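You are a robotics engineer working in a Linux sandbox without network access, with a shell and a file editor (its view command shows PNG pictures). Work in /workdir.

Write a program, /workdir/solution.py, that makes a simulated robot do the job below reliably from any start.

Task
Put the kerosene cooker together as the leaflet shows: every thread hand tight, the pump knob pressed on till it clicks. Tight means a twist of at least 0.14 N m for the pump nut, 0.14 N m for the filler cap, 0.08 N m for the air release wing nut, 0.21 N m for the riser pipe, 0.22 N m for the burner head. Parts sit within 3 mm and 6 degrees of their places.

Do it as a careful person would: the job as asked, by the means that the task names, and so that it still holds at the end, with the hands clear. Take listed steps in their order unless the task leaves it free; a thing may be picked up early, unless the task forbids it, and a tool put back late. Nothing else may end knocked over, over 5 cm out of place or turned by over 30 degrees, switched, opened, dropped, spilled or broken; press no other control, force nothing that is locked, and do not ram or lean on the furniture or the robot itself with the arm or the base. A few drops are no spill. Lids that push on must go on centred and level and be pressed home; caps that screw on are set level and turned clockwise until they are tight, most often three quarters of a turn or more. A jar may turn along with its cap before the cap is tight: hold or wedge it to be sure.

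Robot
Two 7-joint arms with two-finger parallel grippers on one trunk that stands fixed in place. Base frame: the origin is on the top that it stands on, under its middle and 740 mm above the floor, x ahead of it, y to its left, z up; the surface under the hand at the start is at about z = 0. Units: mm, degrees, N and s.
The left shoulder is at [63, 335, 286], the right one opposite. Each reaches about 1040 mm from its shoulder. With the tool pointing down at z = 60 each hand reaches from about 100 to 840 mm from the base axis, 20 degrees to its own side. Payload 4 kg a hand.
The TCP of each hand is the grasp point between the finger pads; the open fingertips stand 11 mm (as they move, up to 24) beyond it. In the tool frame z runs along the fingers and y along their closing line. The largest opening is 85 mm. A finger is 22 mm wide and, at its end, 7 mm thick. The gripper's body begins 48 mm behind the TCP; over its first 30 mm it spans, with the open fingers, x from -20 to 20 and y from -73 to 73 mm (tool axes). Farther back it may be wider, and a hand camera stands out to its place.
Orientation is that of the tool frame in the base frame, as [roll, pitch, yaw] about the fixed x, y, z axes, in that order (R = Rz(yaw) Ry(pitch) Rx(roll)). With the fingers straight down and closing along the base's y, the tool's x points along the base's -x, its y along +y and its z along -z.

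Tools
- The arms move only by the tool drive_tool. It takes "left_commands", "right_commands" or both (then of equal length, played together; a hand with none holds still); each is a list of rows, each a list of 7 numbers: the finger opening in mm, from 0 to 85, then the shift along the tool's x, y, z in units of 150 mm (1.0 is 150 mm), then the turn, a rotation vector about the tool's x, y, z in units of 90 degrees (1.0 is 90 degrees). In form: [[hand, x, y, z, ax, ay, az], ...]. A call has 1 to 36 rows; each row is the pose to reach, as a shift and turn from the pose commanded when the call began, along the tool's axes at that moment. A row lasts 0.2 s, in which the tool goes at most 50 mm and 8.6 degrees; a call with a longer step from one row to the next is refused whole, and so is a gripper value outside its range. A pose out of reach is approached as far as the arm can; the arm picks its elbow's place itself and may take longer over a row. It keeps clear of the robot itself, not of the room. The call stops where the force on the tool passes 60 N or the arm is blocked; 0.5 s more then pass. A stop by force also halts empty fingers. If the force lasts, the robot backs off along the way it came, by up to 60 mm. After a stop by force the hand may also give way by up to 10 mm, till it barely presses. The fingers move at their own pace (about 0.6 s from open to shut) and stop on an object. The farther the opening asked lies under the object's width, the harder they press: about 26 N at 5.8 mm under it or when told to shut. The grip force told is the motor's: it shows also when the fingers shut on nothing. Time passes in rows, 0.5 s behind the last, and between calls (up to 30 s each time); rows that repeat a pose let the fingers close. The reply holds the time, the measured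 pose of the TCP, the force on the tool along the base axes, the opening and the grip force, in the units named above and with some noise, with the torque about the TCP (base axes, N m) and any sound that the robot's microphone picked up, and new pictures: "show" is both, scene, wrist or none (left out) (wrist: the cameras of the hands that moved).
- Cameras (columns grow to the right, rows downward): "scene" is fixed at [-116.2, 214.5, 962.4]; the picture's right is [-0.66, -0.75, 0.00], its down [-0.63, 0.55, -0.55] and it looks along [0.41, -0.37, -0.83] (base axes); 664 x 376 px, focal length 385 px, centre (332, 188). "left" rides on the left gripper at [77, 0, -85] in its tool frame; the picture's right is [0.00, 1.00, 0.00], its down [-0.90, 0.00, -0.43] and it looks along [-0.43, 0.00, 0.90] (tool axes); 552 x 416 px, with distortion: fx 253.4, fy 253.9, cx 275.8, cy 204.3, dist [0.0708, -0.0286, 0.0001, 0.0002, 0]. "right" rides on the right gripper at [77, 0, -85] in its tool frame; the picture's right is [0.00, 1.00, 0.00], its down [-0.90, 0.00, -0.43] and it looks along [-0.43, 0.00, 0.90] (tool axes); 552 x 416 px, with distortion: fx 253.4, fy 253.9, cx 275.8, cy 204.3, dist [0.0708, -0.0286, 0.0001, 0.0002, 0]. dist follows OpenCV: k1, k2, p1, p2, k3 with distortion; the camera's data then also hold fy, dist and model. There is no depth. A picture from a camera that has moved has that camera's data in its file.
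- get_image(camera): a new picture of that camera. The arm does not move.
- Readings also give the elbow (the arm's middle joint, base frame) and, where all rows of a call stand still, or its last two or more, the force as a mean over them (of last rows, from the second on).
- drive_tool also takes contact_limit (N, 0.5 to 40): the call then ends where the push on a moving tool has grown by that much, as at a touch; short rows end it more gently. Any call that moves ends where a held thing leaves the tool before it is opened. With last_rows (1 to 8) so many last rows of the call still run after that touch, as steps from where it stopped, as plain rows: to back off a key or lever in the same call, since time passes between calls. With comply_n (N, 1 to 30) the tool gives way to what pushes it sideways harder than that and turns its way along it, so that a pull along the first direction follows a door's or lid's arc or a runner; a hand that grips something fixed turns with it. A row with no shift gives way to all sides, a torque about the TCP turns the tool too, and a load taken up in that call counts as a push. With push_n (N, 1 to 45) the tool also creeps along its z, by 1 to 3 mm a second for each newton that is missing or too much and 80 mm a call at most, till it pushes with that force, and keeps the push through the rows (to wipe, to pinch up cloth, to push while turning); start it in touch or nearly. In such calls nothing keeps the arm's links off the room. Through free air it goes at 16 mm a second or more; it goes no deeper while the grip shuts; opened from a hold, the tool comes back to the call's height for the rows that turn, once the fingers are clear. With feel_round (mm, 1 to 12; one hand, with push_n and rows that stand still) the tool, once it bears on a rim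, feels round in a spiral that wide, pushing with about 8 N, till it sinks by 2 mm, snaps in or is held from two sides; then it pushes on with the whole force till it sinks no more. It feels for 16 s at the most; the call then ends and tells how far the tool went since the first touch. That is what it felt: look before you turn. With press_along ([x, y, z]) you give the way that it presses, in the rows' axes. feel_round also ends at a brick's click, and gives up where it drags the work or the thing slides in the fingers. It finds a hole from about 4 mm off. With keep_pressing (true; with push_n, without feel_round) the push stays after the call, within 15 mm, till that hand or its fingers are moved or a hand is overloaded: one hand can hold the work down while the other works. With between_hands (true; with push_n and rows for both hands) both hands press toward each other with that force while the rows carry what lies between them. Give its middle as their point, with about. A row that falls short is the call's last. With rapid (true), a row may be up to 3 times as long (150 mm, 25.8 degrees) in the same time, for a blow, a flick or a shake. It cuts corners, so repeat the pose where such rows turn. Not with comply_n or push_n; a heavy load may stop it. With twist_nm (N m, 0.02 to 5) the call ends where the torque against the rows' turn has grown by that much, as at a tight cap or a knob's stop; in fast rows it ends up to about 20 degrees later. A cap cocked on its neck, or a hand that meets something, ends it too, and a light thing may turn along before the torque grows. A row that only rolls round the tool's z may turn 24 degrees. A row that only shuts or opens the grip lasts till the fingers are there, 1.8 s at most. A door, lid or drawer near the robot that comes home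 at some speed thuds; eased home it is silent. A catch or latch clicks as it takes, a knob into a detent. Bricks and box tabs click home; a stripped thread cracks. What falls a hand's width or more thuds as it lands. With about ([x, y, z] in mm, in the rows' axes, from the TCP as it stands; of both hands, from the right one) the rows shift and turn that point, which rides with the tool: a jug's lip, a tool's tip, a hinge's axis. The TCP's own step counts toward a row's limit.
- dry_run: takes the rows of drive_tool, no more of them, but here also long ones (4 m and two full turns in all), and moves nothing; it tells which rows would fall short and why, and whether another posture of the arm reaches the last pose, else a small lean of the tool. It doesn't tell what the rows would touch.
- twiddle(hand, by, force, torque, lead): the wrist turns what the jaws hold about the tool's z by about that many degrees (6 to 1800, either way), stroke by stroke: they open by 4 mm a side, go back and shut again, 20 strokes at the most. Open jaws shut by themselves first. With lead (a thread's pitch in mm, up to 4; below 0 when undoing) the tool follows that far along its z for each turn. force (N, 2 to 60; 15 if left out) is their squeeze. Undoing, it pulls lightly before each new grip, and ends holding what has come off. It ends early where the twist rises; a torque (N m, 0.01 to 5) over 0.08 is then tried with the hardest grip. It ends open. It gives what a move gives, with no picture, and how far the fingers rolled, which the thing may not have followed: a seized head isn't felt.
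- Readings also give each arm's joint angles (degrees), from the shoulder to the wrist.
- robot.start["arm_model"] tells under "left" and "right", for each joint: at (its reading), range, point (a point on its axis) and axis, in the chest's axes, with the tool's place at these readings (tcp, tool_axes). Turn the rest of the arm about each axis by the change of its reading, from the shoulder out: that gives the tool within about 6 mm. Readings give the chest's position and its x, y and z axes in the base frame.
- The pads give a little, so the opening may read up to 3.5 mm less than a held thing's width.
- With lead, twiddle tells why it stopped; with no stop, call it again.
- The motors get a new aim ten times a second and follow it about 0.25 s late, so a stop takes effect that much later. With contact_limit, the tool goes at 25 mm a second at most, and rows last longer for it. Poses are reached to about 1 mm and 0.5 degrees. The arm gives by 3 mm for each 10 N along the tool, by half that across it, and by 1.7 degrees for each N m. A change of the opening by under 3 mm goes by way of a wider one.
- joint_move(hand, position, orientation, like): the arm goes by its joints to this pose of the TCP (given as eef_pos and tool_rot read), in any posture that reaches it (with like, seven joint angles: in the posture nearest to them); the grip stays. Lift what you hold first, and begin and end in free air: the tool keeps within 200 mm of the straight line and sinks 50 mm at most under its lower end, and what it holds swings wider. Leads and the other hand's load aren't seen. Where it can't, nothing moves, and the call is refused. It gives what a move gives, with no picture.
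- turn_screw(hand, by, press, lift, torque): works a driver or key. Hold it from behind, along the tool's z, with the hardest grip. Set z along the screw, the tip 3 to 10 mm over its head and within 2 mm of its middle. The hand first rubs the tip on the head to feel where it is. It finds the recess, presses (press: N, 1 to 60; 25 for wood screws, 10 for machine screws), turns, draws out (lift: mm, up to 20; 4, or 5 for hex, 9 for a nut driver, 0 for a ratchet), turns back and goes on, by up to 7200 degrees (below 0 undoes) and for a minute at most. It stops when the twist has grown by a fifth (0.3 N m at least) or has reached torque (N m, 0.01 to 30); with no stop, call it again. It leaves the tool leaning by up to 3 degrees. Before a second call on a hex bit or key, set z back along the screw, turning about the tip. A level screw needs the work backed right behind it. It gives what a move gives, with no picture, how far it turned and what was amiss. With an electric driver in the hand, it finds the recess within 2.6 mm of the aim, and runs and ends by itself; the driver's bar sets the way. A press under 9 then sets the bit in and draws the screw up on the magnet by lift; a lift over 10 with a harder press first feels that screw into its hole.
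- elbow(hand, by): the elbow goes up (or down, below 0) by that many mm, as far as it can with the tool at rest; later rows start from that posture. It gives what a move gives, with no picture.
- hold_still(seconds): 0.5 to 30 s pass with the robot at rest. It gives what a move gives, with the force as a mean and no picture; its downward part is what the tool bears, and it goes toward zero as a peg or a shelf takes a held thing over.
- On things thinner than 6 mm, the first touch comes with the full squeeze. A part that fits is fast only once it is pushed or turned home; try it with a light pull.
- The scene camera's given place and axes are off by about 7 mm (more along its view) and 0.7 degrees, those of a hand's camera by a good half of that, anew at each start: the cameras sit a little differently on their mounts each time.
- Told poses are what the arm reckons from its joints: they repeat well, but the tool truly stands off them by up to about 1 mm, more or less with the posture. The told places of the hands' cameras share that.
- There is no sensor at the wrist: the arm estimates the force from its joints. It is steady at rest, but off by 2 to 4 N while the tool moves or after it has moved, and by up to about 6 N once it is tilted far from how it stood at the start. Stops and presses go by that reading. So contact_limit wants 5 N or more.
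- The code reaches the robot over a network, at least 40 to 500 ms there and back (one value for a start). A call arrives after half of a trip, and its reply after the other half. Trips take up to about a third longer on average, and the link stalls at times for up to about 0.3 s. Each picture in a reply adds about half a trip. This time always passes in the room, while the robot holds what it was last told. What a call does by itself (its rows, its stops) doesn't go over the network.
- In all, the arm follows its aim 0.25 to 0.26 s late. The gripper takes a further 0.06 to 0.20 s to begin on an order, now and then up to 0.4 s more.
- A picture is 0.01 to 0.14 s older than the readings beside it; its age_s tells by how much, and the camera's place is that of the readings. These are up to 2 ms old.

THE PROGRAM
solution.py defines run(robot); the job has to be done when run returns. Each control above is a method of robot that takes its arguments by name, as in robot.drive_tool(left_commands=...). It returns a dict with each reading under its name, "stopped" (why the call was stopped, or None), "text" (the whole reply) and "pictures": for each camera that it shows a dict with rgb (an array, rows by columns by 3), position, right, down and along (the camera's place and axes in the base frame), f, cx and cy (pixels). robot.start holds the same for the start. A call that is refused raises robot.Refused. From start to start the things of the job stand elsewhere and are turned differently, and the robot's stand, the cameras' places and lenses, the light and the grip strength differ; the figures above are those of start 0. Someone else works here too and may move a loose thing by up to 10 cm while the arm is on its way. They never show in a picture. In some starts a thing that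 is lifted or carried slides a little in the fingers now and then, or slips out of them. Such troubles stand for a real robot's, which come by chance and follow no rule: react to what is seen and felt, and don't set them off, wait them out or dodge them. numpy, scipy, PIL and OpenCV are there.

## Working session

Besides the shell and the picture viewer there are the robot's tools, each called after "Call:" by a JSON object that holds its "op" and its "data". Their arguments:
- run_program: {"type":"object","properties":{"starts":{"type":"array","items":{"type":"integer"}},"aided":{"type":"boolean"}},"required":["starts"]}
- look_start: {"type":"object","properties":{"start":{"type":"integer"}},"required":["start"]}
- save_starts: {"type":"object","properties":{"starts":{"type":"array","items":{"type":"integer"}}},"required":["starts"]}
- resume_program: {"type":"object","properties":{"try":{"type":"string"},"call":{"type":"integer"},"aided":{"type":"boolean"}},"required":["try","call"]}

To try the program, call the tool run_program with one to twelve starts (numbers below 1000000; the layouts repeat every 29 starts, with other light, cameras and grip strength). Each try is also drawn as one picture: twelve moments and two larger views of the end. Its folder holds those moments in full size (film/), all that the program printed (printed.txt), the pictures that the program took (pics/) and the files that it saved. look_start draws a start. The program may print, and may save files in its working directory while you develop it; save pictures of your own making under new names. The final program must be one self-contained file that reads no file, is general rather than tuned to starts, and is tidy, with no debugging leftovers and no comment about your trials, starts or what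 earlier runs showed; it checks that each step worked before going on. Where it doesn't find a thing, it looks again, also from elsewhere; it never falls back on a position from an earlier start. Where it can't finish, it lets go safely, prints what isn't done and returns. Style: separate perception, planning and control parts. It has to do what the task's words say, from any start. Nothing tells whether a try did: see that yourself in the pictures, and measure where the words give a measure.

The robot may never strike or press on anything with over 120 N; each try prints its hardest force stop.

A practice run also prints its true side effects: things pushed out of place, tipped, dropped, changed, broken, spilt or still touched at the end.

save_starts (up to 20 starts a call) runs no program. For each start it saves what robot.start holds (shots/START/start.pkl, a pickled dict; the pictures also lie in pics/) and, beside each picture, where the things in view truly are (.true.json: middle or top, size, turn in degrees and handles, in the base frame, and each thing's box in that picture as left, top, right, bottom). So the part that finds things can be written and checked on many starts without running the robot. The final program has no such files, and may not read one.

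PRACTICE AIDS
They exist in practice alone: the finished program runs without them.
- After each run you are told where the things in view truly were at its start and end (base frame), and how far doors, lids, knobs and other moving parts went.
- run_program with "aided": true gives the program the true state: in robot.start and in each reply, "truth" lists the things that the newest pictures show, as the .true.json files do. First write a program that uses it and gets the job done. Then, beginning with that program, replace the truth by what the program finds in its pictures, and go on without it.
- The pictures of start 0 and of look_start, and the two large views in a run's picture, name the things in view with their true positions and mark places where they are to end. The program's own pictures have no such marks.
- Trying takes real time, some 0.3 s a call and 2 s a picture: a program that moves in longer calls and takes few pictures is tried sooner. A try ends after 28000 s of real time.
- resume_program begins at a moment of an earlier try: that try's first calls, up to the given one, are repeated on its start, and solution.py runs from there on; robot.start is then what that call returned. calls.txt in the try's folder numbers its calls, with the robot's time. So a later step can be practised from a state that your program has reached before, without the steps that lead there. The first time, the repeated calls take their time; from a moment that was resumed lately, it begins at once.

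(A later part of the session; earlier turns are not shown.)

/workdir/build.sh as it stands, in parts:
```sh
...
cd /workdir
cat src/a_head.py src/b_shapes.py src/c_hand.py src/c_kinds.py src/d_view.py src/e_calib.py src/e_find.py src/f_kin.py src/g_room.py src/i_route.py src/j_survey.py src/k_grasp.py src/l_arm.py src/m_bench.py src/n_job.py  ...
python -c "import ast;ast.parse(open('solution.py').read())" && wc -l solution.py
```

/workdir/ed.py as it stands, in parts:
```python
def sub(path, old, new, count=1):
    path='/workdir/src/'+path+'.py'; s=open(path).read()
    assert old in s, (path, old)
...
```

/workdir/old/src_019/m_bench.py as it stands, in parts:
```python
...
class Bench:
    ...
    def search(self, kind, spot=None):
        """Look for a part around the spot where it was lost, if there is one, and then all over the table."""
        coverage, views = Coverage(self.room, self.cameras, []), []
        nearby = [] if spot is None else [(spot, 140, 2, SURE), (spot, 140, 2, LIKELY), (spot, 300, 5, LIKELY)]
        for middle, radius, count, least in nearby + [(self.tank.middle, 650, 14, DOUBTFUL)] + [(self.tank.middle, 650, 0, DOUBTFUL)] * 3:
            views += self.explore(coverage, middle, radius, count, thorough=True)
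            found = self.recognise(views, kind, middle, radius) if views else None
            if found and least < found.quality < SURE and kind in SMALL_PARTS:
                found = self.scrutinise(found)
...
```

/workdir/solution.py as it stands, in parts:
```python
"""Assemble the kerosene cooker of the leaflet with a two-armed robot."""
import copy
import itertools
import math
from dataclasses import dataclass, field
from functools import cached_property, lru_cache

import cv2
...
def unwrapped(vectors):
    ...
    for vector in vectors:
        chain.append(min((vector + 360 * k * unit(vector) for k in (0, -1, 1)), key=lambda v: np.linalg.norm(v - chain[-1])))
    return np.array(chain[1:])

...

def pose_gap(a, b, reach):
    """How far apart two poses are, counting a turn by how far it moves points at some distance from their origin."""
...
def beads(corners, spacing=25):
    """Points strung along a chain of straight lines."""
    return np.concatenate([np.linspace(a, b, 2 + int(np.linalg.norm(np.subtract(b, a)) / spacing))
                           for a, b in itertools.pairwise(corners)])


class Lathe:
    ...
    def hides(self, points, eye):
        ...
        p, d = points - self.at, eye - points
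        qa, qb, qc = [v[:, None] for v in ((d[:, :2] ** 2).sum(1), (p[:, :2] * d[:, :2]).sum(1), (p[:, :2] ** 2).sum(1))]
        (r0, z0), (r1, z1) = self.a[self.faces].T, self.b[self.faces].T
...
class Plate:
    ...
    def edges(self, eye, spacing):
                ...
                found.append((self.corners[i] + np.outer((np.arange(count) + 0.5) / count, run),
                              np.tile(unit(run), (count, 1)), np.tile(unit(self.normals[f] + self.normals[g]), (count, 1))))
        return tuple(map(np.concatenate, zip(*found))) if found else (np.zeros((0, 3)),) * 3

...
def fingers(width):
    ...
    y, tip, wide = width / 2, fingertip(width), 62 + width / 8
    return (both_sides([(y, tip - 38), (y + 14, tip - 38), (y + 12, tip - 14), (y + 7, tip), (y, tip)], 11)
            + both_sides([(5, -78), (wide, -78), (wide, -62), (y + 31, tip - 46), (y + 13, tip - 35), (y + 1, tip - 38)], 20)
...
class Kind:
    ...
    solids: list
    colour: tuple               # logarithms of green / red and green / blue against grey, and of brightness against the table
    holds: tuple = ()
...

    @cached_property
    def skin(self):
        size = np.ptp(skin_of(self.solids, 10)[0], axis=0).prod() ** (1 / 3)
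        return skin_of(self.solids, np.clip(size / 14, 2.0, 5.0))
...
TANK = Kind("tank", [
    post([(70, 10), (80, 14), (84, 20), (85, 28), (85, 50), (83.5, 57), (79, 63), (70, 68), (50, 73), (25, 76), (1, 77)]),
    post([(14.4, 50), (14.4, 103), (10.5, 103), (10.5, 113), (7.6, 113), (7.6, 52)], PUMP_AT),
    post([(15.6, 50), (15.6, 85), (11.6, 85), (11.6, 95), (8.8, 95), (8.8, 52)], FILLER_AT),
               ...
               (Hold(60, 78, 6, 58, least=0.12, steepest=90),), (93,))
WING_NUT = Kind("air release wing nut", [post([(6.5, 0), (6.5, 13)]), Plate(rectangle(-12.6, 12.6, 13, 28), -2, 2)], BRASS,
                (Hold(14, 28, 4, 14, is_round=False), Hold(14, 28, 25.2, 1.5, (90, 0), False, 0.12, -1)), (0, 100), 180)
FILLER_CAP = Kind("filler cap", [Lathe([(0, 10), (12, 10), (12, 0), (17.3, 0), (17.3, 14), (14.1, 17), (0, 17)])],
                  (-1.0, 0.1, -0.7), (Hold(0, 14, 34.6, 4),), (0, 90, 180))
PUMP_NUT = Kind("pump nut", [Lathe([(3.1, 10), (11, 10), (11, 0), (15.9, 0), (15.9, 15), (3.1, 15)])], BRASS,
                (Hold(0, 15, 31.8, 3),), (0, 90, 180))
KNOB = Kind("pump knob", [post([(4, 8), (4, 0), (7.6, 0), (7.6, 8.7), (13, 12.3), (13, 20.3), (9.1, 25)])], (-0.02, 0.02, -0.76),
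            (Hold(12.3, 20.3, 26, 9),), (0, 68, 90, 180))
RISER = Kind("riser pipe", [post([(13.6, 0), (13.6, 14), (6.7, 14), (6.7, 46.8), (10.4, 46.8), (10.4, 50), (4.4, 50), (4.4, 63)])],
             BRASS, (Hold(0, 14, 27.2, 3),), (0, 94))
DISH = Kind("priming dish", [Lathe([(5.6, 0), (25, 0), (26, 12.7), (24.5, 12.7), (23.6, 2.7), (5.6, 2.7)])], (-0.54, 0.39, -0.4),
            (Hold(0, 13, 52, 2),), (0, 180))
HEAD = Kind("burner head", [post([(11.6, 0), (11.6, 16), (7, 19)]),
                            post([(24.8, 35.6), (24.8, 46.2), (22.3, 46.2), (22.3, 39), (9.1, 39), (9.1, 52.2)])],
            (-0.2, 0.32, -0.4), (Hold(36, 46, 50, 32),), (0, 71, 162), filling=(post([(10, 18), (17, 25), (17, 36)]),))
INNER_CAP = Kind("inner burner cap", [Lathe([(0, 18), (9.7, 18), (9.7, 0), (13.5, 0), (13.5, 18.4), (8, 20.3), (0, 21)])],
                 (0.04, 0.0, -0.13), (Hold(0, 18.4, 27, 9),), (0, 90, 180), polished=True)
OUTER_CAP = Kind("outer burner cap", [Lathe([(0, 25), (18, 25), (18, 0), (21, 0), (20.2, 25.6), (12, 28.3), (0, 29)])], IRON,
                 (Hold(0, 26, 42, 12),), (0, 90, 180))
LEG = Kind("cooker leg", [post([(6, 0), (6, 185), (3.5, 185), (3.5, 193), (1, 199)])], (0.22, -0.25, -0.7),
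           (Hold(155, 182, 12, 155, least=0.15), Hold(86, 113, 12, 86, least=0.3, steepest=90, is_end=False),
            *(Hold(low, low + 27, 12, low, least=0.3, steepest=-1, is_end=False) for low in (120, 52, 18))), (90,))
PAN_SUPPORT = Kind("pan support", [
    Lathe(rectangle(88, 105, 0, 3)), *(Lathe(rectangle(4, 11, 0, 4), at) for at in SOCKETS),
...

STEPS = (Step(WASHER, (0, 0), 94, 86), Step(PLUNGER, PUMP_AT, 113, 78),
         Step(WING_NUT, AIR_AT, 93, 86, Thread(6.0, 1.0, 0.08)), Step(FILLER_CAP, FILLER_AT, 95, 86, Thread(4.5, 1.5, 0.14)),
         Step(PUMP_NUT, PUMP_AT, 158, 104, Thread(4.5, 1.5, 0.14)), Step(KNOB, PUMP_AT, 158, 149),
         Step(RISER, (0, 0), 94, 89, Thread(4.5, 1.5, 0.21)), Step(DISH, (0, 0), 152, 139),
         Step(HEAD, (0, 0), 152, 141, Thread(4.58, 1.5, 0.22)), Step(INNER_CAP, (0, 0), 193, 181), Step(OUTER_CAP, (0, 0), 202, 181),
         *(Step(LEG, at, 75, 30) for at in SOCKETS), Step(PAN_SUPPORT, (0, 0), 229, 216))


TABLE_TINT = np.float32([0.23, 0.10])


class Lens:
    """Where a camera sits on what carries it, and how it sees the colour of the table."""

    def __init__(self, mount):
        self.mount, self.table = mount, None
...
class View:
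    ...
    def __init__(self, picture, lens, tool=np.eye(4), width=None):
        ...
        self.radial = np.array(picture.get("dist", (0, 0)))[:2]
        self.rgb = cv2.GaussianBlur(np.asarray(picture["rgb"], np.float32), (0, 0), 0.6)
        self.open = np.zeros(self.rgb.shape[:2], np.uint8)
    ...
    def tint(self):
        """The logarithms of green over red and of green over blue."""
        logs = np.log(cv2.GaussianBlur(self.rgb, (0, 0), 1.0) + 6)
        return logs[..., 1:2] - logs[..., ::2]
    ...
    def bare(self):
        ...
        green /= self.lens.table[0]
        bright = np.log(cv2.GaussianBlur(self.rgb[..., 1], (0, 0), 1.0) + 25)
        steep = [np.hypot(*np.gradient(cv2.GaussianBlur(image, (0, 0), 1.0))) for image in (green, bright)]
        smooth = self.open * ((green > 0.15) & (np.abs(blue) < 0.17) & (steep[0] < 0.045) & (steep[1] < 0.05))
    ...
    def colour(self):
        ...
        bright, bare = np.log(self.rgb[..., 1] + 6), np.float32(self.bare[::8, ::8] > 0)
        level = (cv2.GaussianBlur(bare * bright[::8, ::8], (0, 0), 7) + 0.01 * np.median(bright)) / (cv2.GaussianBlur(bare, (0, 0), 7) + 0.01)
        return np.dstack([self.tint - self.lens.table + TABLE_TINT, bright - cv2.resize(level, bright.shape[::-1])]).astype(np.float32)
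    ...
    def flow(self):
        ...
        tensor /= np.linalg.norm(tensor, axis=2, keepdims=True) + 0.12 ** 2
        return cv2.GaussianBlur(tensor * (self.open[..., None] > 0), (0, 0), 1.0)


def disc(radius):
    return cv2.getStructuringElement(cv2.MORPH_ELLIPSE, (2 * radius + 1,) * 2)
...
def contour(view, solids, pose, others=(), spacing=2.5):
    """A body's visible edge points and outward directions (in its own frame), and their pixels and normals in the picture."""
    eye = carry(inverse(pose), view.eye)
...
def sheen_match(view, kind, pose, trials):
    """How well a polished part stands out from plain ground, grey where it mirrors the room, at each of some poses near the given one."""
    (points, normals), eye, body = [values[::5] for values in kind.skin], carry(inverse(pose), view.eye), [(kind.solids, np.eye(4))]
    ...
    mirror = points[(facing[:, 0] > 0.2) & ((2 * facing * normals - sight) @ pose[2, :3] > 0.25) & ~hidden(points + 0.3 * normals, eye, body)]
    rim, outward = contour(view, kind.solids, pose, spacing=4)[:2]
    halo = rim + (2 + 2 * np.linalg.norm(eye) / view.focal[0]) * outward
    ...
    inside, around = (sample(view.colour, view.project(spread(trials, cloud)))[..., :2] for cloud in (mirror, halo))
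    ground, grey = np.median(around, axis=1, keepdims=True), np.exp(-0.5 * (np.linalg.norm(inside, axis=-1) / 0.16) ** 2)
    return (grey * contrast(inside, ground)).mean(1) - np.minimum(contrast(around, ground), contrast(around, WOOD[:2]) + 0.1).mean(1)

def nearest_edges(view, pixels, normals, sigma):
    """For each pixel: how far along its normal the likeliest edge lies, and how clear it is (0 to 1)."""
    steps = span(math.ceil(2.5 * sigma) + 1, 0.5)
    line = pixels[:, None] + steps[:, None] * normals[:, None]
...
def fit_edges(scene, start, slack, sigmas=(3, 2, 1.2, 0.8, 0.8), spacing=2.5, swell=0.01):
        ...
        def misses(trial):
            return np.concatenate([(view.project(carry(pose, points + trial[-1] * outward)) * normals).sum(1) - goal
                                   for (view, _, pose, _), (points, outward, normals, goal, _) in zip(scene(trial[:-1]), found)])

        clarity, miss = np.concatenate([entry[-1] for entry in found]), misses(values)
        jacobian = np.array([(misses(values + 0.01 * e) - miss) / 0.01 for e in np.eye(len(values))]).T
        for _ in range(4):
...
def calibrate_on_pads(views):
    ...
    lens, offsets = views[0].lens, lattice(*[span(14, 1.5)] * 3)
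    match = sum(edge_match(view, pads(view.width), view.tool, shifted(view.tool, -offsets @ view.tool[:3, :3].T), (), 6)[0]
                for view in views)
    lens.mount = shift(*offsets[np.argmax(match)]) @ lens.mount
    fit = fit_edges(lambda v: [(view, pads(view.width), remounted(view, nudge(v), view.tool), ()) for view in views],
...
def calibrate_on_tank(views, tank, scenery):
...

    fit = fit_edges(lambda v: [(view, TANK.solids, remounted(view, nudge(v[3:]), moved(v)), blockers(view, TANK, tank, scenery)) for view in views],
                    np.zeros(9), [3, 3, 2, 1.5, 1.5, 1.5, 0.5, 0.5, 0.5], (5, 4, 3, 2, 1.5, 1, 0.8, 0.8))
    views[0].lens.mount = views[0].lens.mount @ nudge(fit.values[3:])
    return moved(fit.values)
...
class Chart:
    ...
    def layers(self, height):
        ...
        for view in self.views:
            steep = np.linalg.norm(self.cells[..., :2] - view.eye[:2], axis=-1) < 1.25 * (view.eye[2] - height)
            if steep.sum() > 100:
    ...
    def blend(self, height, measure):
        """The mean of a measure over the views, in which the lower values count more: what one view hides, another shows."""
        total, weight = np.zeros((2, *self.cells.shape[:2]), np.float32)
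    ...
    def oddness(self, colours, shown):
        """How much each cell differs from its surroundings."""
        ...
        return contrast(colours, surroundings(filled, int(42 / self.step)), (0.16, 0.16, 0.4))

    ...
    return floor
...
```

```bash
cd /workdir; cat > tidy1.py <<'EOF'
from ed import *
import re
def banner(t): return '\n\n# ' + '=' * 77 + '\n# ' + t + '\n# ' + '=' * 77 + '\n\n'
def prepend(f, text):
    p = '/workdir/src/' + f + '.py'; s = open(p).read().strip('\n') + '\n'; open(p, 'w').write(text + s)

# ---------------- head
sub('a_head', '"""Assemble the kerosene cooker of the leaflet with a two-armed robot."""', '''"""Assemble the kerosene cooker of the leaflet with a two-armed robot.

Models      the shapes and colours of the hand and the parts, and the steps of the leaflet.
Perception  finds things by fitting those models to the edges and colours in the pictures of the hands' cameras.
Planning    chooses viewpoints, grips and routes that keep clear of all that is known and all that is unseen.
Control     moves the arms, checks every step by sight and by feel, and after a setback looks again and starts over.
"""''')
sub('a_head', 'import dataclass, field', 'import dataclass')
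sub('a_head', '''        chain.append(min((vector + 360 * k * unit(vector) for k in (0, -1, 1)), key=lambda v: np.linalg.norm(v - chain[-1])))
''', '''        candidates = (vector + 360 * k * unit(vector) for k in (0, -1, 1))
        chain.append(min(candidates, key=lambda v: np.linalg.norm(v - chain[-1])))
''')
sub('a_head', '''def pose_gap(''', '''def flat_distances(points, point):
    return np.linalg.norm(points[..., :2] - point[:2], axis=-1)


def pose_gap(''')
prepend('a_head', '')
# ---------------- shapes
sub('b_shapes', '''qa, qb, qc = [v[:, None] for v in ((d[:, :2] ** 2).sum(1), (p[:, :2] * d[:, :2]).sum(1), (p[:, :2] ** 2).sum(1))]''',
    '''qa, qb, qc = [(u[:, :2] * v[:, :2]).sum(1, keepdims=True) for u, v in ((d, d), (p, d), (p, p))]''')
sub('b_shapes', '''np.tile(unit(run), (count, 1)), np.tile(unit(self.normals[f] + self.normals[g]), (count, 1))))''',
    '''np.tile(unit(run), (count, 1)),
                              np.tile(unit(self.normals[f] + self.normals[g]), (count, 1))))''')
prepend('b_shapes', banner('Models: solids'))
between('c_hand', '    return (both_sides([(y, tip - 38)', '\n\nWRIST', '''    finger = [(y, tip - 38), (y + 14, tip - 38), (y + 12, tip - 14), (y + 7, tip), (y, tip)]
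    links = [(5, -78), (wide, -78), (wide, -62), (y + 31, tip - 46), (y + 13, tip - 35), (y + 1, tip - 38)]
    return both_sides(finger, 11) + both_sides(links, 20) + [Plate(rectangle(-20, 20, -78, -48), -38, 38)]
''')
prepend('c_hand', banner('Models: the hand'))
# ---------------- kinds
sub('c_kinds', '# logarithms of green / red and green / blue against grey, and of brightness against the table', '# logarithms of green / red and green / blue, and of brightness against the table')
sub('c_kinds', '(50, 73), (25, 76), (1, 77)]),', '(50, 73), (25, 76),\n          (1, 77)]),')
between('c_kinds', 'WING_NUT = Kind', 'LEG = Kind', '''WING_NUT = Kind("air release wing nut", [post([(6.5, 0), (6.5, 13)]), Plate(rectangle(-12.6, 12.6, 13, 28), -2, 2)],
                BRASS, (Hold(14, 28, 4, 14, is_round=False), Hold(14, 28, 25.2, 1.5, (90, 0), False, 0.12, -1)),
                (0, 100), 180)
FILLER_CAP = Kind("filler cap", [Lathe([(0, 10), (12, 10), (12, 0), (17.3, 0), (17.3, 14), (14.1, 17), (0, 17)])],
                  (-1.0, 0.1, -0.7), (Hold(0, 14, 34.6, 4),), (0, 90, 180))
PUMP_NUT = Kind("pump nut", [Lathe([(3.1, 10), (11, 10), (11, 0), (15.9, 0), (15.9, 15), (3.1, 15)])],
                BRASS, (Hold(0, 15, 31.8, 3),), (0, 90, 180))
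KNOB = Kind("pump knob", [post([(4, 8), (4, 0), (7.6, 0), (7.6, 8.7), (13, 12.3), (13, 20.3), (9.1, 25)])],
            (-0.02, 0.02, -0.76), (Hold(12.3, 20.3, 26, 9),), (0, 68, 90, 180))
RISER = Kind("riser pipe",
             [post([(13.6, 0), (13.6, 14), (6.7, 14), (6.7, 46.8), (10.4, 46.8), (10.4, 50), (4.4, 50), (4.4, 63)])],
             BRASS, (Hold(0, 14, 27.2, 3),), (0, 94))
DISH = Kind("priming dish", [Lathe([(5.6, 0), (25, 0), (26, 12.7), (24.5, 12.7), (23.6, 2.7), (5.6, 2.7)])],
            (-0.54, 0.39, -0.4), (Hold(0, 13, 52, 2),), (0, 180))
HEAD = Kind("burner head", [post([(11.6, 0), (11.6, 16), (7, 19)]),
                            post([(24.8, 35.6), (24.8, 46.2), (22.3, 46.2), (22.3, 39), (9.1, 39), (9.1, 52.2)])],
            (-0.2, 0.32, -0.4), (Hold(36, 46, 50, 32),), (0, 71, 162), filling=(post([(10, 18), (17, 25), (17, 36)]),))
INNER_CAP = Kind("inner burner cap",
                 [Lathe([(0, 18), (9.7, 18), (9.7, 0), (13.5, 0), (13.5, 18.4), (8, 20.3), (0, 21)])],
                 (0.04, 0.0, -0.13), (Hold(0, 18.4, 27, 9),), (0, 90, 180), polished=True)
OUTER_CAP = Kind("outer burner cap", [Lathe([(0, 25), (18, 25), (18, 0), (21, 0), (20.2, 25.6), (12, 28.3), (0, 29)])],
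                 IRON, (Hold(0, 26, 42, 12),), (0, 90, 180))
''')
between('c_kinds', 'STEPS = (', None, '''STEPS = (
    Step(WASHER, (0, 0), 94, 86),
    Step(PLUNGER, PUMP_AT, 113, 78),
    Step(WING_NUT, AIR_AT, 93, 86, Thread(6.0, 1.0, 0.08)),
    Step(FILLER_CAP, FILLER_AT, 95, 86, Thread(4.5, 1.5, 0.14)),
    Step(PUMP_NUT, PUMP_AT, 158, 104, Thread(4.5, 1.5, 0.14)),
    Step(KNOB, PUMP_AT, 158, 149),
    Step(RISER, (0, 0), 94, 89, Thread(4.5, 1.5, 0.21)),
    Step(DISH, (0, 0), 152, 139),
    Step(HEAD, (0, 0), 152, 141, Thread(4.58, 1.5, 0.22)),
    Step(INNER_CAP, (0, 0), 193, 181),
    Step(OUTER_CAP, (0, 0), 202, 181),
    *(Step(LEG, at, 75, 30) for at in SOCKETS),
    Step(PAN_SUPPORT, (0, 0), 229, 216))
''')
prepend('c_kinds', banner('Models: the parts and the leaflet'))
# ---------------- view
between('d_view', '        level = (cv2.GaussianBlur(bare', '\n    @cached_property\n    def flow', '''        level = (blur(bare * bright[::8, ::8], 7) + 0.01 * np.median(bright)) / (blur(bare, 7) + 0.01)
        shade = bright - cv2.resize(level, bright.shape[::-1])
        return np.dstack([self.tint - self.lens.table + TABLE_TINT, shade]).astype(np.float32)
''')
sub('d_view', 'cv2.GaussianBlur(np.asarray(picture["rgb"], np.float32), (0, 0), 0.6)', 'blur(np.asarray(picture["rgb"], np.float32), 0.6)')
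sub('d_view', 'cv2.GaussianBlur(self.rgb, (0, 0), 1.0)', 'blur(self.rgb, 1.0)')
sub('d_view', 'cv2.GaussianBlur(self.rgb[..., 1], (0, 0), 1.0)', 'blur(self.rgb[..., 1], 1.0)')
sub('d_view', 'cv2.GaussianBlur(image, (0, 0), 1.0)', 'blur(image, 1.0)')
sub('d_view', 'cv2.GaussianBlur(tensor * (self.open[..., None] > 0), (0, 0), 1.0)', 'blur(tensor * (self.open[..., None] > 0), 1.0)')
sub('d_view', 'def disc(radius):', '''def blur(image, sigma):
    return cv2.GaussianBlur(image, (0, 0), sigma)


def disc(radius):''')
sub('d_view', '''"""A body's visible edge points and outward directions (in its own frame), and their pixels and normals in the picture."""''',
    '''"""A body's visible edge points and outward directions in its own frame, and their pixels and normals."""''')
between('d_view', '    """How well a polished part', '    rim, outward = contour', '''    """How well a polished part stands out from plain ground at each of some poses near the given one.

    It is grey wherever it mirrors the room."""
    points, normals = (values[::5] for values in kind.skin)
    eye, body = carry(inverse(pose), view.eye), [(kind.solids, np.eye(4))]
    sight = unit(eye - points)
    facing = (sight * normals).sum(1, keepdims=True)
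    upward = (2 * facing * normals - sight) @ pose[2, :3] > 0.25
    mirror = points[(facing[:, 0] > 0.2) & upward & ~hidden(points + 0.3 * normals, eye, body)]
''')
between('d_view', '    ground, grey = np.median', '\n\ndef nearest_edges', '''    ground = np.median(around, axis=1, keepdims=True)
    grey = np.exp(-0.5 * (np.linalg.norm(inside, axis=-1) / 0.16) ** 2)
    clutter = np.minimum(contrast(around, ground), contrast(around, WOOD[:2]) + 0.1)
    return (grey * contrast(inside, ground)).mean(1) - clutter.mean(1)
''')
between('d_view', '            return np.concatenate([(view.project(carry(pose, points + trial', '\n        clarity, miss', '''            return np.concatenate([
                (view.project(carry(pose, points + trial[-1] * outward)) * normals).sum(1) - goal
                for (view, _, pose, _), (points, outward, normals, goal, _) in zip(scene(trial[:-1]), found)])
''')
prepend('d_view', banner('Perception: pictures, and fitting models to them'))
# ---------------- calib
between('e_calib', '    match = sum(edge_match', '    lens.mount = shift', '''    match = sum(edge_match(view, pads(view.width), view.tool, view.tool @ shifted(np.eye(4), -offsets), (), 6)[0]
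                for view in views)
''')
between('e_calib', '    fit = fit_edges(lambda v: [(view, TANK', '    views[0].lens.mount =', '''    def scene(values):
        return [(view, TANK.solids, remounted(view, nudge(values[3:]), moved(values)), front[view]) for view in views]

    front = {view: blockers(view, TANK, tank, scenery) for view in views}
    fit = fit_edges(scene, np.zeros(9), [3, 3, 2, 1.5, 1.5, 1.5, 0.5, 0.5, 0.5], (5, 4, 3, 2, 1.5, 1, 0.8, 0.8))
''')
prepend('e_calib', '\n\n')
# ---------------- find
F = 'e_find'
sub(F, 'steep = np.linalg.norm(self.cells[..., :2] - view.eye[:2], axis=-1) < 1.25', 'steep = flat_distances(self.cells, view.eye) < 1.25')
sub(F, '''"""The mean of a measure over the views, in which the lower values count more: what one view hides, another shows."""''',
    '''"""The mean of a measure over the views; low values count more, since what one view hides another shows."""''')
sub(F, '''        filled = np.where(shown[..., None], colours, colours[tuple(ndimage.distance_transform_edt(~shown, return_indices=True)[1])])
''', '''        nearest_shown = ndimage.distance_transform_edt(~shown, return_indices=True)[1]
        filled = np.where(shown[..., None], colours, colours[tuple(nearest_shown)])
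''')
sub(F, '''"""The two poses in which the outline of a large thing best covers its colour, and nothing else of that colour."""''',
    '''"""The two poses in which a large thing's outline best parts its colour from other colours."""''')
sub(F, '''            score = cv2.filter2D(alike, -1, np.float32(inside / inside.sum() - 0.7 * rim / rim.sum()), borderType=cv2.BORDER_CONSTANT)
''', '''            stencil = np.float32(inside / inside.sum() - 0.7 * rim / rim.sum())
            score = cv2.filter2D(alike, -1, stencil, borderType=cv2.BORDER_CONSTANT)
''')
sub(F, '''            floor[thing.kind.solids[0].distance(carry(inverse(thing.pose), points) * [1, 1, 0] + Z) < 0] = thing.kind.height
''', '''            footprints = carry(inverse(thing.pose), points) * [1, 1, 0] + Z
            floor[thing.kind.solids[0].distance(footprints) < 0] = thing.kind.height
''')
between(F, '    chosen = []\n    while worth', '\n\ndef slide_to_edges', '''    chosen, middle = [], points.mean(0)
    while worth and len(chosen) < count:
        best = max(worth, key=worth.get)
        chosen.append(best)
        worth = {view: value * min(1.0, 0.6 + angle_between(view.eye - middle, best.eye - middle) / 60)
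                 for view, value in worth.items() if view is not best and value > 0.3 * worth[best]}
    return chosen


def joint_match(views, kind, pose, trials, scenery, spacing):
    """How well a thing's edges meet those in all the pictures, at each of some poses near the given one."""
    sums, counts = zip(*(edge_match(view, kind.solids, pose, trials, blockers(view, kind, pose, scenery), spacing)
                         for view in views))
    return sum(sums) / (sum(counts) + 10)
''')
between(F, '    spacing = max(3.0, kind.radius / pixel / 8)', '    if kind.polished:\n        match +=', '''    match = joint_match(views, kind, pose, trials, scenery, max(3.0, kind.radius / pixel / 8))
''')
sub(F, '''def colour_match(''', '''def best_slide(views, kind, poses, reach, scenery):
    """Of some poses, each shifted along the table, the one that fits best."""
    return max((slide_to_edges(views, kind, pose, reach, scenery) for pose in poses), key=lambda trial: trial[1])[0]


def colour_match(''')
sub(F, '''        seen[seen] = ~hidden((points + 0.3 * normals)[seen], view.eye, [(kind.solids, pose), *blockers(view, kind, pose, scenery)])
''', '''        bodies = [(kind.solids, pose), *blockers(view, kind, pose, scenery)]
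        seen[seen] = ~hidden((points + 0.3 * normals)[seen], view.eye, bodies)
''')
sub(F, '''front[view]) for view in views], np.zeros(6), slack, sigmas)''', '''front[view]) for view in views],
                    np.zeros(6), slack, sigmas)''')
between(F, '    """The thing at its fitted pose;', '\n\ndef board_edge', '''    """The thing at its fitted pose; its quality joins its edges, its colour and whether it could lie there."""
    pose, fit = refine(views, kind, pose, scenery, slack, **options)
    if kind.polished:
        sheen = np.mean([sheen_match(view, kind, pose, pose[None])[0] for view in views])
        colour = np.clip(0.2 + 1.35 * sheen, 0.2, 1.15)
    else:
        colour = min(1.0, 0.35 + 0.65 * colour_match(views, piece or kind, pose, scenery) / (piece or kind).plain)
    hull = carry(pose, kind.hull)
    is_sunk = kind in SMALL_PARTS and np.mean(floor_under(hull, scenery) > hull[:, 2] + 5) > 0.1
    quality = colour * fit.support * fit.count / (fit.count + 15) * (0.75 if is_sunk else 1)
    return Thing(kind, pose, quality, fit.count)
''')
sub(F, '''slack) for pose, match in trials[:3] if match''', '''slack)
                     for pose, match in trials[:3] if match''')
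sub(F, '''{TANK: (55, span(180, 6)), BOARD: (8, span(6, 2)), RACK: (38, span(6, 2)), PAN_SUPPORT: (4, span(45, 5))}[kind]''',
    '''{TANK: (55, span(180, 6)), BOARD: (8, span(6, 2)), RACK: (38, span(6, 2)),
                     PAN_SUPPORT: (4, span(45, 5))}[kind]''')
sub(F, '''max((slide_to_edges(seen[:3], kind, pose @ turn(Z, spin), 18, scenery) for spin in spins), key=lambda trial: trial[1])[0]''',
    '''best_slide(seen[:3], kind, [pose @ turn(Z, spin) for spin in spins], 18, scenery)''')
sub(F, '''.min() < 10 for rack in scenery if rack.kind is RACK)''', '''.min() < 10
               for rack in scenery if rack.kind is RACK)''')
sub(F, '''    match = sum(edge_match(view, kind.solids, pose, leans, blockers(view, kind, pose, scenery), 4)[0] for view in views)
''', '''    match = joint_match(views, kind, pose, leans, scenery, 4)
''')
sub(F, '''"""What stands in each hole of the rod holder; where the pictures don't show that, what did earlier, or else perhaps a leg."""''',
    '''"""What stands in each hole of the rod holder.

    Where the pictures don't show that, it is what stood there earlier, or else perhaps a leg."""''')
sub(F, '''            rods += [old for old in earlier if old.kind in RODS and flat_distance(old.middle, foot) < 20] if unmoved else [Thing(LEG, shift(*foot), 0.0)]
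''', '''            remembered = [old for old in earlier if old.kind in RODS and flat_distance(old.middle, foot) < 20]
            rods += remembered if unmoved else [Thing(LEG, shift(*foot), 0.0)]
''')
between(F, '        self.known = cKDTree', '\n    def agreement', '''        seen = [thing for thing in scenery if thing.quality > 0]
        self.known = cKDTree(np.concatenate([thing.points for thing in seen]))
        self.others = cKDTree(np.concatenate([thing.points for thing in seen if thing.kind not in (BOARD, RACK)]))
        for view in views:
            slender = contrast(view.colour, surroundings(view.colour, 12), (0.12, 0.12, 0.25)) * (view.open > 0)
            coloured = blur(slender * likeness(view.colour, RODS[kind].colour), 2.5)
            self.maps[view] = np.float32(np.dstack([slender, coloured]))
''')
sub(F, 'np.linalg.norm(points[..., :2] - view.eye[:2], axis=-1) < 1.5', 'flat_distances(points, view.eye) < 1.5')
sub(F, '''            rays = np.stack([view.on_plane(tops, height) for height in np.arange(5, min(0.7 * self.length, view.eye[2] - 30), 2)], 1)
''', '''            heights = np.arange(5, min(0.7 * self.length, view.eye[2] - 30), 2)
            rays = np.stack([view.on_plane(tops, height) for height in heights], 1)
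''')
sub(F, '(np.linalg.norm(points[:, :2] - middle[:2], axis=1) < radius)', '(flat_distances(points, middle) < radius)')
sub(F, '''"""The middle and direction of the best stretch of a rod's length through a point that rests on something with both halves."""''',
    '''"""The middle and direction of the likeliest rod through a point; both its halves must rest on something."""''')
between(F, '        rests = ndimage.minimum_filter1d', '        best = np.unravel_index(np.argmax(scores), scores.shape)', '''        gaps = np.minimum(self.known.query(points, distance_upper_bound=12)[0], points[..., 2])
        rests = ndimage.minimum_filter1d(gaps, 5, axis=1) < 12
        scores = ndimage.uniform_filter1d(scores, 13, axis=1, mode="constant")
        scores *= np.roll(rests, 4, axis=1) & np.roll(rests, -4, axis=1)
''')
between(F, '    pose = max((slide_to_edges(views, kind, middle @', '\n\ndef find_stray_rod', '''    turned = [middle @ turn(Z, spin) @ inverse(middle) @ pose for spin in span(6, 3)]
    pose = best_slide(views, kind, turned, 10, scenery)
    trials = shifted(pose, np.outer(span(0.15 * kind.height, 1), pose[:3, 2]))
    pose = trials[np.argmax(joint_match(views, kind, pose, trials, scenery, 1.5))]
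    return appraise(views, kind, pose, scenery, [3, 3, free, free, free, 3], RODS[kind], sigmas=(4, 2.5, 1.5, 1, 0.8))
''')
sub(F, 'cv2.GaussianBlur(chart.blend(height, measure), (0, 0), size / chart.step)', 'blur(chart.blend(height, measure), size / chart.step)')
sub(F, '''        spots = [cell for _, cell in sorted(peaks, key=lambda peak: -peak[0] * plausibility(kind, peak[1]) ** 2) if is_open(cell)]
''', '''        peaks.sort(key=lambda peak: -peak[0] * plausibility(kind, peak[1]) ** 2)
        spots = [cell for _, cell in peaks if is_open(cell)]
''')
sub(F, '''board.pose[:3, :3])) for board in scenery''', '''board.pose[:3, :3]))
            for board in scenery''')
between(F, '        return likeliest([same, same.quality < SURE', '    slack = [3, 3, 0.3, 0.01, 0.01, 5] if', '''        if same.quality >= SURE or len(views) == 1:
            return same
        return likeliest([same, find_stray_rod(views, kind, thing.middle, kind.radius + 20, scenery)])
''')
between(F, '        if not thing.is_level or likeliest([same, rival])', '    views = (*thing.views[-3:], view)', '''        on_edge = 0 < board_edge(kind, thing.middle, scenery)[0] < 1
        if on_edge or not thing.is_level or likeliest([same, rival]).quality < SURE + 0.1:
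            rival = likeliest([rival, identify(views, kind, thing.middle, scenery, False)])
    trust = 1 + 0.7 * np.clip(thing.quality - LIKELY, 0, 0.35)
    return rival if rival and rival.evidence > trust * same.evidence else same


def follow_up(view, thing, scenery):
    """The part as a new near view shows it, with the earlier ones unless it was moved since; None if it is gone."""
''')
sub(F, '''front)], np.zeros(6), slack, (2, 1.2, 0.8, 0.8), swell=0.3)''', '''front)],
                        np.zeros(6), slack, (2, 1.2, 0.8, 0.8), swell=0.3)''')
between(F, '    pivots = lattice(span(6, 1)', '    return max(handicaps', '''    steady = appraised(held[None], [0.3, 0.3, 0.3, lean, lean, lean])
    if steady.edges < 30:
        return steady
    slides = shifted(held, np.outer(np.arange(0 if kind in RODS else -3, 16, 0.5), down))
    slid = appraised(slides, [0.2, 0.3, 0.8, lean, lean, lean])
    pivots = lattice(span(6, 1), np.arange(-8, 17), span(8 * pitch, pitch))
    turns = np.array([shift(x, 0, z) @ turn(Y, angle) @ held for x, z, angle in pivots])
    turned = appraised(turns, [1, 0.3, 1, lean, 1, lean])
    chance = 1 / math.sqrt(steady.edges + 1)
    handicaps = {steady: 0.02 if kind is LEG else 0,
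                 slid: 0 if kind is LEG else 0.5 * chance,
                 turned: 0.2 if kind in RODS else 1.2 * chance}
''')
between(F, '            trials = [slide_to_edges([view], TANK', '    return found\n\n\ndef find_on_cooker', '''            trials = [shift(*spot) @ tank @ turn(Z, spin) for spot in spots for spin in turns]
            found = max(found, appraised(best_slide([view], TANK, trials, 14, [])), key=lambda thing: thing.quality)
''')
between(F, '    def matches_at(pose):', '    spin, lift =', '''    turned = [seat @ turn(Z, spin) for spin in (span(90, 10) if kind.period == 180 else [0])]
    lifts = lattice([0], [0], np.arange(17.0))
    matches = np.array([joint_match(views, kind, pose, shifted(pose, lifts), scenery, 3) for pose in turned])
''')
prepend(F, banner('Perception: finding things'))
# ---------------- planning
sub('f_kin', '''        lean = math.atan2(out, reach[2]) - math.atan2(self.fore * math.sin(bend), self.upper + self.fore * math.cos(bend))
''', '''        crook = math.atan2(self.fore * math.sin(bend), self.upper + self.fore * math.cos(bend))
        lean = math.atan2(out, reach[2]) - crook
''')
sub('f_kin', 'span, out = np.linalg.norm(reach)', 'length, out = np.linalg.norm(reach)')
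sub('f_kin', 'bend = (span ** 2', 'bend = (length ** 2')
prepend('f_kin', banner('Planning: the arms, the room, and ways through it') + '\n')
sub('g_room', 'np.linalg.norm(self.cells - view.eye[:2], axis=1) < 750', 'flat_distances(self.cells, view.eye) < 750')
sub('g_room', 'np.linalg.norm(self.cells - view.tool[:2, 3], axis=1) < 135', 'flat_distances(self.cells, view.tool[:3, 3]) < 135')
sub('g_room', 'np.linalg.norm(self.cloud[:, :2] - point[:2], axis=1) < radius', 'flat_distances(self.cloud, point) < radius')
between('g_room', '        tall = ndimage.binary_dilation', '\n    def elbow_room', '''        tall = ndimage.binary_opening(self.heights.reshape(self.SHAPE) >= 150, np.ones((9, 9)))
        is_low = ~ndimage.binary_dilation(tall).ravel() & (self.inland > -15)
        certain = [thing.points for thing in self.things if thing.kind not in (BOARD, STAND)
                   and thing.quality > LIKELY - 0.1 * (thing.kind not in SMALL_PARTS)]
        taken = cKDTree(np.concatenate([self.feet, *certain])[:, :2])
        return lambda spot: (is_low[self.index(spot)] and taken.query(spot[:2])[0] > 5
                             and cdist([spot], self.feet).min() > 42)
''')
prepend('g_room', '\n\n')
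R = 'i_route'
sub(R, '''for k in range(6)] + [beads([(0, 0, 110), (-190, 0, 900)])])''', '''for k in range(6)]
                      + [beads([(0, 0, 110), (-190, 0, 900)])])''')
sub(R, '''CRUISE * Z, side)) for side in sides''', '''CRUISE * Z, side))
             for side in sides''')
sub(R, '''"""Sets of postures that lead from one end of a route up or back, and on to a comfortable place at cruising height."""''',
    '''"""Sets of postures that lead up or back from one end of a route, and on to an easy place at cruising height."""''')
sub(R, '''    easy = linkage.solve(hand_down(linkage.foot + unit(out) * np.clip(np.linalg.norm(out), 300, 480) + cruise * Z, heading(out)))
''', '''    place = linkage.foot + unit(out) * np.clip(np.linalg.norm(out), 300, 480) + cruise * Z
    easy = linkage.solve(hand_down(place, heading(out)))
''')
sub(R, '''    return parallel and (math.hypot(*way[:2]) < 10 or np.linalg.norm(way) < 110) or change[:6].max() < 15 and change[6] < 40
''', '''    slight = change[:6].max() < 15 and change[6] < 40
    return slight or parallel and (math.hypot(*way[:2]) < 10 or np.linalg.norm(way) < 110)
''')
sub(R, '''        yield Posture(joints, a.pose @ nudge(share * np.r_[way[:3, 3], rotation_vector(way)]) if goes_straight(a, b) else linkage.bones(joints)[1])
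''', '''        if goes_straight(a, b):
            yield Posture(joints, a.pose @ nudge(share * np.r_[way[:3, 3], rotation_vector(way)]))
        else:
            yield Posture(joints, linkage.bones(joints)[1])
''')
between(R, '        gaps, spare, trespass = room.gaps', '\n    best, least = None', '''        gaps, trespass = room.gaps(points, 30), room.trespass(points)
        spare = robot_gap(linkage, here.joints, width, others)
        cost = ((1 - gaps / 30) ** 2).sum() + max(0.0, 1 - spare / 20) + 0.3 * trespass
        return np.array([gaps.min(), spare, trespass, cost])

    @lru_cache(maxsize=None)
    def troubles(a, b):
        """How often a leg is blocked, how far it trespasses, and its cost; it may be as tight as the route's ends."""
        gaps, spares, trespasses, costs = np.array([margins(here) for here in passage(linkage, a, b)]).T
        gap = min((margins(end)[0] for end in (a, b) if end in (start, goal)), default=30) - 3
        least_gap, least_spare = np.clip(gap, 0 if goes_straight(a, b) else 6, 12), min(margins(start)[1] - 3, -15)
        blocked = ((gaps < least_gap) | (spares < least_spare)).sum()
        trespass = np.maximum(0, trespasses - margins(start)[2]).sum()
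        return np.array([blocked, trespass, costs.sum() + 1000 * blocked + 0.3])
''')
sub(R, '''            best, least = Route([step for leg in legs for step in gentle_steps(linkage, *leg)], total[0] > 0, total[1]), total[2]
''', '''            postures = [step for leg in legs for step in gentle_steps(linkage, *leg)]
            best, least = Route(postures, total[0] > 0, total[1]), total[2]
''')
sub(R, '''    rolls_only = np.abs([*way, *twist[:2]]).max() < 1e-6
    count = max(1, math.ceil(np.linalg.norm(way) / pace), math.ceil(np.linalg.norm(twist) / (ROW_ROLL if rolls_only else ROW_TURN)))
''', '''    row_turn = ROW_ROLL if np.abs([*way, *twist[:2]]).max() < 1e-6 else ROW_TURN
    count = max(1, math.ceil(np.linalg.norm(way) / pace), math.ceil(np.linalg.norm(twist) / row_turn))
''')
prepend(R, '\n\n')
sub('j_survey', 'np.linalg.norm(self.points[:, :2] - view.eye[:2], axis=1) <', 'flat_distances(self.points, view.eye) <')
between('j_survey', '        near = np.linalg.norm', '        gains =', '''        inland = self.room.inland[self.picked]
        cluttered = ndimage.maximum_filter(self.room.ceiling.reshape(self.room.SHAPE), 3).ravel()[self.picked] > 0
        again = (thorough | cluttered) * (inland > 0) * (self.counts < 4) * 2 / (1 + self.counts)
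        worth = (flat_distances(self.points, middle) < radius) * np.where(self.counts == 0, inland > -120, again)
''')
prepend('j_survey', banner('Planning: viewpoints and grips') + '\n')
K = 'k_grasp'
sub(K, '''138, 145, 165) for side in (-1, 1)), 180)''', '''138, 145, 165)
              for side in (-1, 1)), 180)''')
sub(K, '''        return max(60, self.room.height_around(part[:3, 3], kind.radius + 100) + 25 - carry(part, kind.hull)[:, 2].min())
''', '''        tallest = self.room.height_around(part[:3, 3], kind.radius + 100)
        return max(60, tallest + 25 - carry(part, kind.hull)[:, 2].min())
''')
sub(K, '''            spare = max(spare, min(robot_gap(linkage, end.joints, width, others) for end in (here, back))) if spare < 25 else spare
''', '''            if spare < 25:
                spare = max(spare, min(robot_gap(linkage, end.joints, width, others) for end in (here, back)))
''')
sub(K, '''        return (3 / (1 + clear) + max(0.0, 1 - spare / 25) + 0.1 * room.trespass(np.concatenate([hand, carry(back.pose, hand_points(width))]))
''', '''        trespass = room.trespass(np.concatenate([hand, carry(back.pose, hand_points(width))]))
        return (3 / (1 + clear) + max(0.0, 1 - spare / 25) + 0.1 * trespass
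''')
sub(K, '''        tips = np.array([carry(grip.pose, np.concatenate([pad.corners for pad in pads(hold.width)])) for grip in ways]).reshape(-1, 3)
''', '''        corners = np.concatenate([pad.corners for pad in pads(hold.width)])
        tips = np.array([carry(grip.pose, corners) for grip in ways]).reshape(-1, 3)
''')
between(K, '        awkward = [np.maximum', '        worth += 0.4', '''        awkward = [np.maximum(0, np.abs(flat_distances(cells, arm.foot) - 440) - 130) for arm in (linkage, *finishers)]
        room = self.room.elbow_room()
        worth = np.minimum(room, 80 + thing.kind.radius) - awkward[0] - np.min(awkward[1:], axis=0)
        worth -= 0.02 * flat_distances(cells, thing.middle)
''')
sub(K, 'worth[np.linalg.norm(cells - spot, axis=1) < 90]', 'worth[flat_distances(cells, spot) < 90]')
sub(K, '''            costs = [cost for linkage, hold, side in itertools.product(self.linkages, thing.kind.holds, (1, -1)) if hold.steepest > 0
''', '''            holds = [hold for hold in thing.kind.holds if hold.steepest > 0]
            costs = [cost for linkage, hold, side in itertools.product(self.linkages, holds, (1, -1))
''')
sub(K, '''                cost = abs(tilt) / 30 + 0.2 * rank + max(0.0, slant - 35) / 20 + 2 * abs(axes[:2, 2] @ unit(spot - linkage.foot[:2]))
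''', '''                radial = abs(axes[:2, 2] @ unit(spot - linkage.foot[:2]))
                cost = abs(tilt) / 30 + 0.2 * rank + max(0.0, slant - 35) / 20 + 2 * radial
''')
sub(K, '''            self.made_way[linkage] = [skeleton(other, goal.joints)[0] for goal in parkings(self.room, other, linkage)[::7]] or [column(other)]
''', '''            waiting = parkings(self.room, other, linkage)[::7]
            self.made_way[linkage] = [skeleton(other, goal.joints)[0] for goal in waiting] or [column(other)]
''')
sub(K, '''< math.inf] for lean in LEANS[:7] for grip''', '''< math.inf]
                    for lean in LEANS[:7] for grip''')
between(K, '                    if cost + direct < best.cost:', '        self.room.refresh()\n        return best if', '''                    if cost + direct < best.cost:
                        best = min(best, Plan(cost + direct + seating(linkage, grip), linkage, grip, part))
                    if cost + staged < best.cost:
                        extra, spot = min(self.staging(linkage, grip, thing, tilts, spots(linkage)),
                                          self.stowing(linkage, grip, kind, holes if direct < math.inf else []),
                                          key=lambda entry: entry[0])
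                        best = min(best, Plan(cost + staged + extra, linkage, grip, part, spot))
''')
sub(K, '''    spot: np.ndarray = None     # its pose on the table, if it doesn't go to its seat
''', '''    spot: np.ndarray = None     # its pose on the table, if it doesn't go to its seat

    def __lt__(self, other):
        return self.cost < other.cost
''')
prepend(K, '\n\n')
# ---------------- control
sub('l_arm', '''            commands = np.c_[openings, [step[:3, 3] / 150 for step in steps], unwrapped(map(rotation_vector, steps)) / 90]
''', '''            turns = unwrapped(map(rotation_vector, steps))
            commands = np.c_[openings, [step[:3, 3] / 150 for step in steps], turns / 90]
''')
sub('l_arm', '=\n\nclass Setback', '=\n\n\nclass Setback')
B = 'm_bench'
sub(B, '=\n\nclass Bench', '=\n\n\nclass Bench')
between(B, '        goals = [goal for goal in parkings(self.room, arm.linkage, self.partner', '\n    def travel', '''        goals = [goal for goal in parkings(self.room, arm.linkage, self.partner(arm).linkage)
                 if crowding(goal.joints) < wanted]
        goals.sort(key=lambda goal: crowding(goal.joints) + abs(goal.joints[0] - arm.joints[0]) / 300)
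        self.park(arm, goals)
''')
sub(B, '''"""Bring a tool to a pose, with the other arm out of the way; only a daring move may graze what no picture showed."""''',
    '''"""Bring a tool to a pose, with the other arm out of the way; only a daring move may graze unseen space."""''')
sub(B, '''                view = all(abs(wrapped(side - other)) > 65 for other in sides) and self.view_from(arm, hand_down(stand, side))
''', '''                is_new = all(abs(wrapped(side - other)) > 65 for other in sides)
                view = is_new and self.view_from(arm, hand_down(stand, side))
''')
between(B, '            stale = self.loose(kind) +', '                self.room.remove(*stale)', '''            rods = [rod for rod in self.loose(*RODS) if kind is RACK and in_rack(rod, self.room.things)]
            stale = self.loose(kind) + rods
            scenery = [thing for thing in self.room.things if thing not in stale]
            found = find_large(views, chart, kind, scenery, [thing.pose for thing in self.loose(kind)])
            least = np.clip(0.8 * max((thing.quality for thing in stale), default=0), DOUBTFUL, LIKELY)
            if found and found.quality > least:
''')
sub(B, '''        for thing in find_small(views, Chart(views, middle, radius), kinds, self.room.things, self.room.open_ground(), self.mirages):
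''', '''        chart = Chart(views, middle, radius)
        for thing in find_small(views, chart, kinds, self.room.things, self.room.open_ground(), self.mirages):
''')
sub(B, '''"""The small part that was listed from some pictures; if a near look refutes it, the next best takes its place."""''',
    '''"""The small part listed from some pictures; if a near look refutes it, the next best takes its place."""''')
sub(B, '''        return found if found and credible(found) and flat_distance(found.middle, middle) < radius + kind.radius else None
''', '''        is_near = found and flat_distance(found.middle, middle) < radius + kind.radius
        return found if is_near and credible(found) else None
''')
between(B, '        coverage, views, stages = Coverage', '        for middle, radius, count in stages', '''        coverage, views = Coverage(self.room, self.cameras, []), []
        stages = [(self.tank.middle, 650, 12), (self.tank.middle, 800, 8)]
        if spot is not None:
            views += itertools.islice(self.views_around(spot, 210), 2)
            stages = [(spot, 150, 0), (spot, 330, 5), *stages]
''')
sub(B, '''        found = find_cooker(view, self.tank.pose, [(thing.kind, place) for thing, place in self.fitted.items()], in_front)
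''', '''        parts = [(thing.kind, place) for thing, place in self.fitted.items()]
        found = find_cooker(view, self.tank.pose, parts, in_front)
''')
J = 'n_job'
sub(J, '''        self.arm, self.goal = self.bench.arms[0], self.bench.arms[0].aim    # the arm that worked last, and where it was sent
''', '''        self.arm = self.bench.arms[0]   # the arm that worked last
        self.goal = self.arm.aim        # and where it was sent
''')
sub(J, '''class Job:
    def __init__''', '''class Job:
    """Carries out the steps of the leaflet."""

    def __init__''')
sub(J, '''        if max(flat_distance(point, self.seat_of(step)[:3, 3]) for point in (lost, self.arm.aim[:3, 3])) < 50 + step.kind.radius:
''', '''        seat = self.seat_of(step)[:3, 3]
        if max(flat_distance(lost, seat), flat_distance(self.arm.aim[:3, 3], seat)) < 50 + step.kind.radius:
''')
between(J, '''            raise Setback("the fingers didn't close''', '\n    def check_hold', '''            complaint = "the fingers didn't close on it" if arrived else "the hand met something on the way to it"
            raise Setback(complaint, thing.middle)
        error = (inverse(arm.pose) @ part - inverse(grip.pose))[:3, 3]
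        arm.load = Load(thing.kind, grip, shift(error[0], 0, error[2]) @ inverse(grip.pose), part)
        self.bench.room.remove(thing)
        above = raised(arm.linkage, tool, self.planner.lift_needed(thing.kind, part))
        arm.glide((above or self.planner.stand_off(arm.linkage, tool)).pose, 20)
''')
sub(J, '''        self.bench.count_as_fitted(seen if seen.quality > LIKELY and seated else Thing(step.kind, self.seat_of(step) @ turn(Z, spin)))
''', '''        as_felt = Thing(step.kind, self.seat_of(step) @ turn(Z, spin))
        self.bench.count_as_fitted(seen if seen.quality > LIKELY and seated else as_felt)
''')
sub(J, '''            cost, spin, sweep = self.planner.seating(arm.linkage, Grip(load.grip.hold, inverse(load.held), 1) if slid else load.grip, step, tank.pose)
''', '''            grip = Grip(load.grip.hold, inverse(load.held), 1) if slid else load.grip
            cost, spin, sweep = self.planner.seating(arm.linkage, grip, step, tank.pose)
''')
sub(J, '''        room.add(expected)
        try:
            for view in itertools.chain(at_hand, self.bench.views_around(expected.middle, step.seat + step.kind.height + 70)):
''', '''        around = self.bench.views_around(expected.middle, step.seat + step.kind.height + 70)
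        room.add(expected)
        try:
            for view in itertools.chain(at_hand, around):
''')
sub(J, '''        self.frame = shift(*(arm.aim @ arm.load.held)[:3, 3]) @ turn(Z, heading((arm.aim @ arm.load.held)[:3, 0]) - spin)
''', '''        part = arm.aim @ arm.load.held
        self.frame = shift(*part[:3, 3]) @ turn(Z, heading(part[:3, 0]) - spin)
''')
sub(J, '''            resisted = self.stroke(max(self.last, self.angle - sweep), self.step.thread.tight + 0.06 if overdue else FIRM_TWIST)
''', '''            limit = self.step.thread.tight + 0.06 if overdue else FIRM_TWIST
            resisted = self.stroke(max(self.last, self.angle - sweep), limit)
''')
EOF
./build.sh; cp solution.py tmp/sol_pre.py; python tidy1.py && ./build.sh && awk 'length>120 {print FILENAME":"FNR": "$0}' src/*.py; cat rp.py
```

```text
2528 solution.py
2689 solution.py
# replay loader for runs/*/rec.pkl
exec(open('pre.py').read())
class _U(pickle.Unpickler):
    def persistent_load(s,p):
        return {'kind':lambda:next(k for k in globals().values() if isinstance(k,Kind) and k.name==p[1]),'class':lambda:globals()[p[1]],'robot':lambda:None,'view':lambda:s.rec.view(*p[1:])}[p[0]]()
    def find_class(s,m,n): return globals()[n] if n in globals() and isinstance(globals()[n],type) and globals()[n].__module__==__name__ else super().find_class(m,n)
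class Rec:
    """.calls: list of (name, last view no, offset); .get(i) -> args"""
    def __init__(s,run):
        s.f=open(f'runs/{run}/rec.pkl','rb'); s.raw={}; s.calls=[]; s.states={}; s.lazy=True; last=-1
        while True:
            at=s.f.tell()
            try: r=s._load(s.f)
            except (EOFError,pickle.UnpicklingError): break
            if r[0]=='view': s.raw[r[1]]=r; last=r[1]
            elif r[0]=='call': s.calls.append((r[1],last,at))
            elif r[0]=='state': s.states[r[1]]=r
        s.lazy=False
    def _load(s,f): u=_U(f); u.rec=s; return u.load()
    def view(s,no,mount=None,table=None):
        if s.lazy: s.__dict__.setdefault('lens',{})[no]=(mount,table); return None
        _,_,side,p,tool,width,truth,t=s.raw[no]
        if mount is None: mount,table=s.lens[max([k for k in s.lens if s.raw[k][2]==side],key=lambda k:-abs(k-no))]
        lens=Lens(np.array(mount)); lens.table=None if table is None else np.float32(table)
        v=View({**p,'rgb':cv2.imdecode(np.frombuffer(p['rgb'],np.uint8),1)},lens,tool,width).mask_fingers(); v.no=no; v.truth=truth; v.side=side; v.t=t; return v
    def args(s,name,no):
        at=next(a for n,l,a in s.calls if n==name and l==no); s.f.seek(at); return s._load(s.f)[2]
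    def nos(s,name): return [l for n,l,a in s.calls if n==name]
    def job(s,k):
        import io; return s._load(io.BytesIO(s.states[k][3]))
def true_near(v,kind,p):
    c=[t for t in v.truth or [] if t['name']==kind.name]
    return min(c,key=lambda t:np.linalg.norm(np.array(t['centre'])-p),default=None)
def grid(ims,n):
    h=max(i.shape[0] for i in ims); w=max(i.shape[1] for i in ims); ims=[np.pad(i,((0,h-i.shape[0]),(0,w-i.shape[1]),(0,0))) for i in ims]
    ims+=[np.zeros_like(ims[0])]*(-len(ims)%n); return np.vstack([np.hstack(ims[k:k+n]) for k in range(0,len(ims),n)])
```

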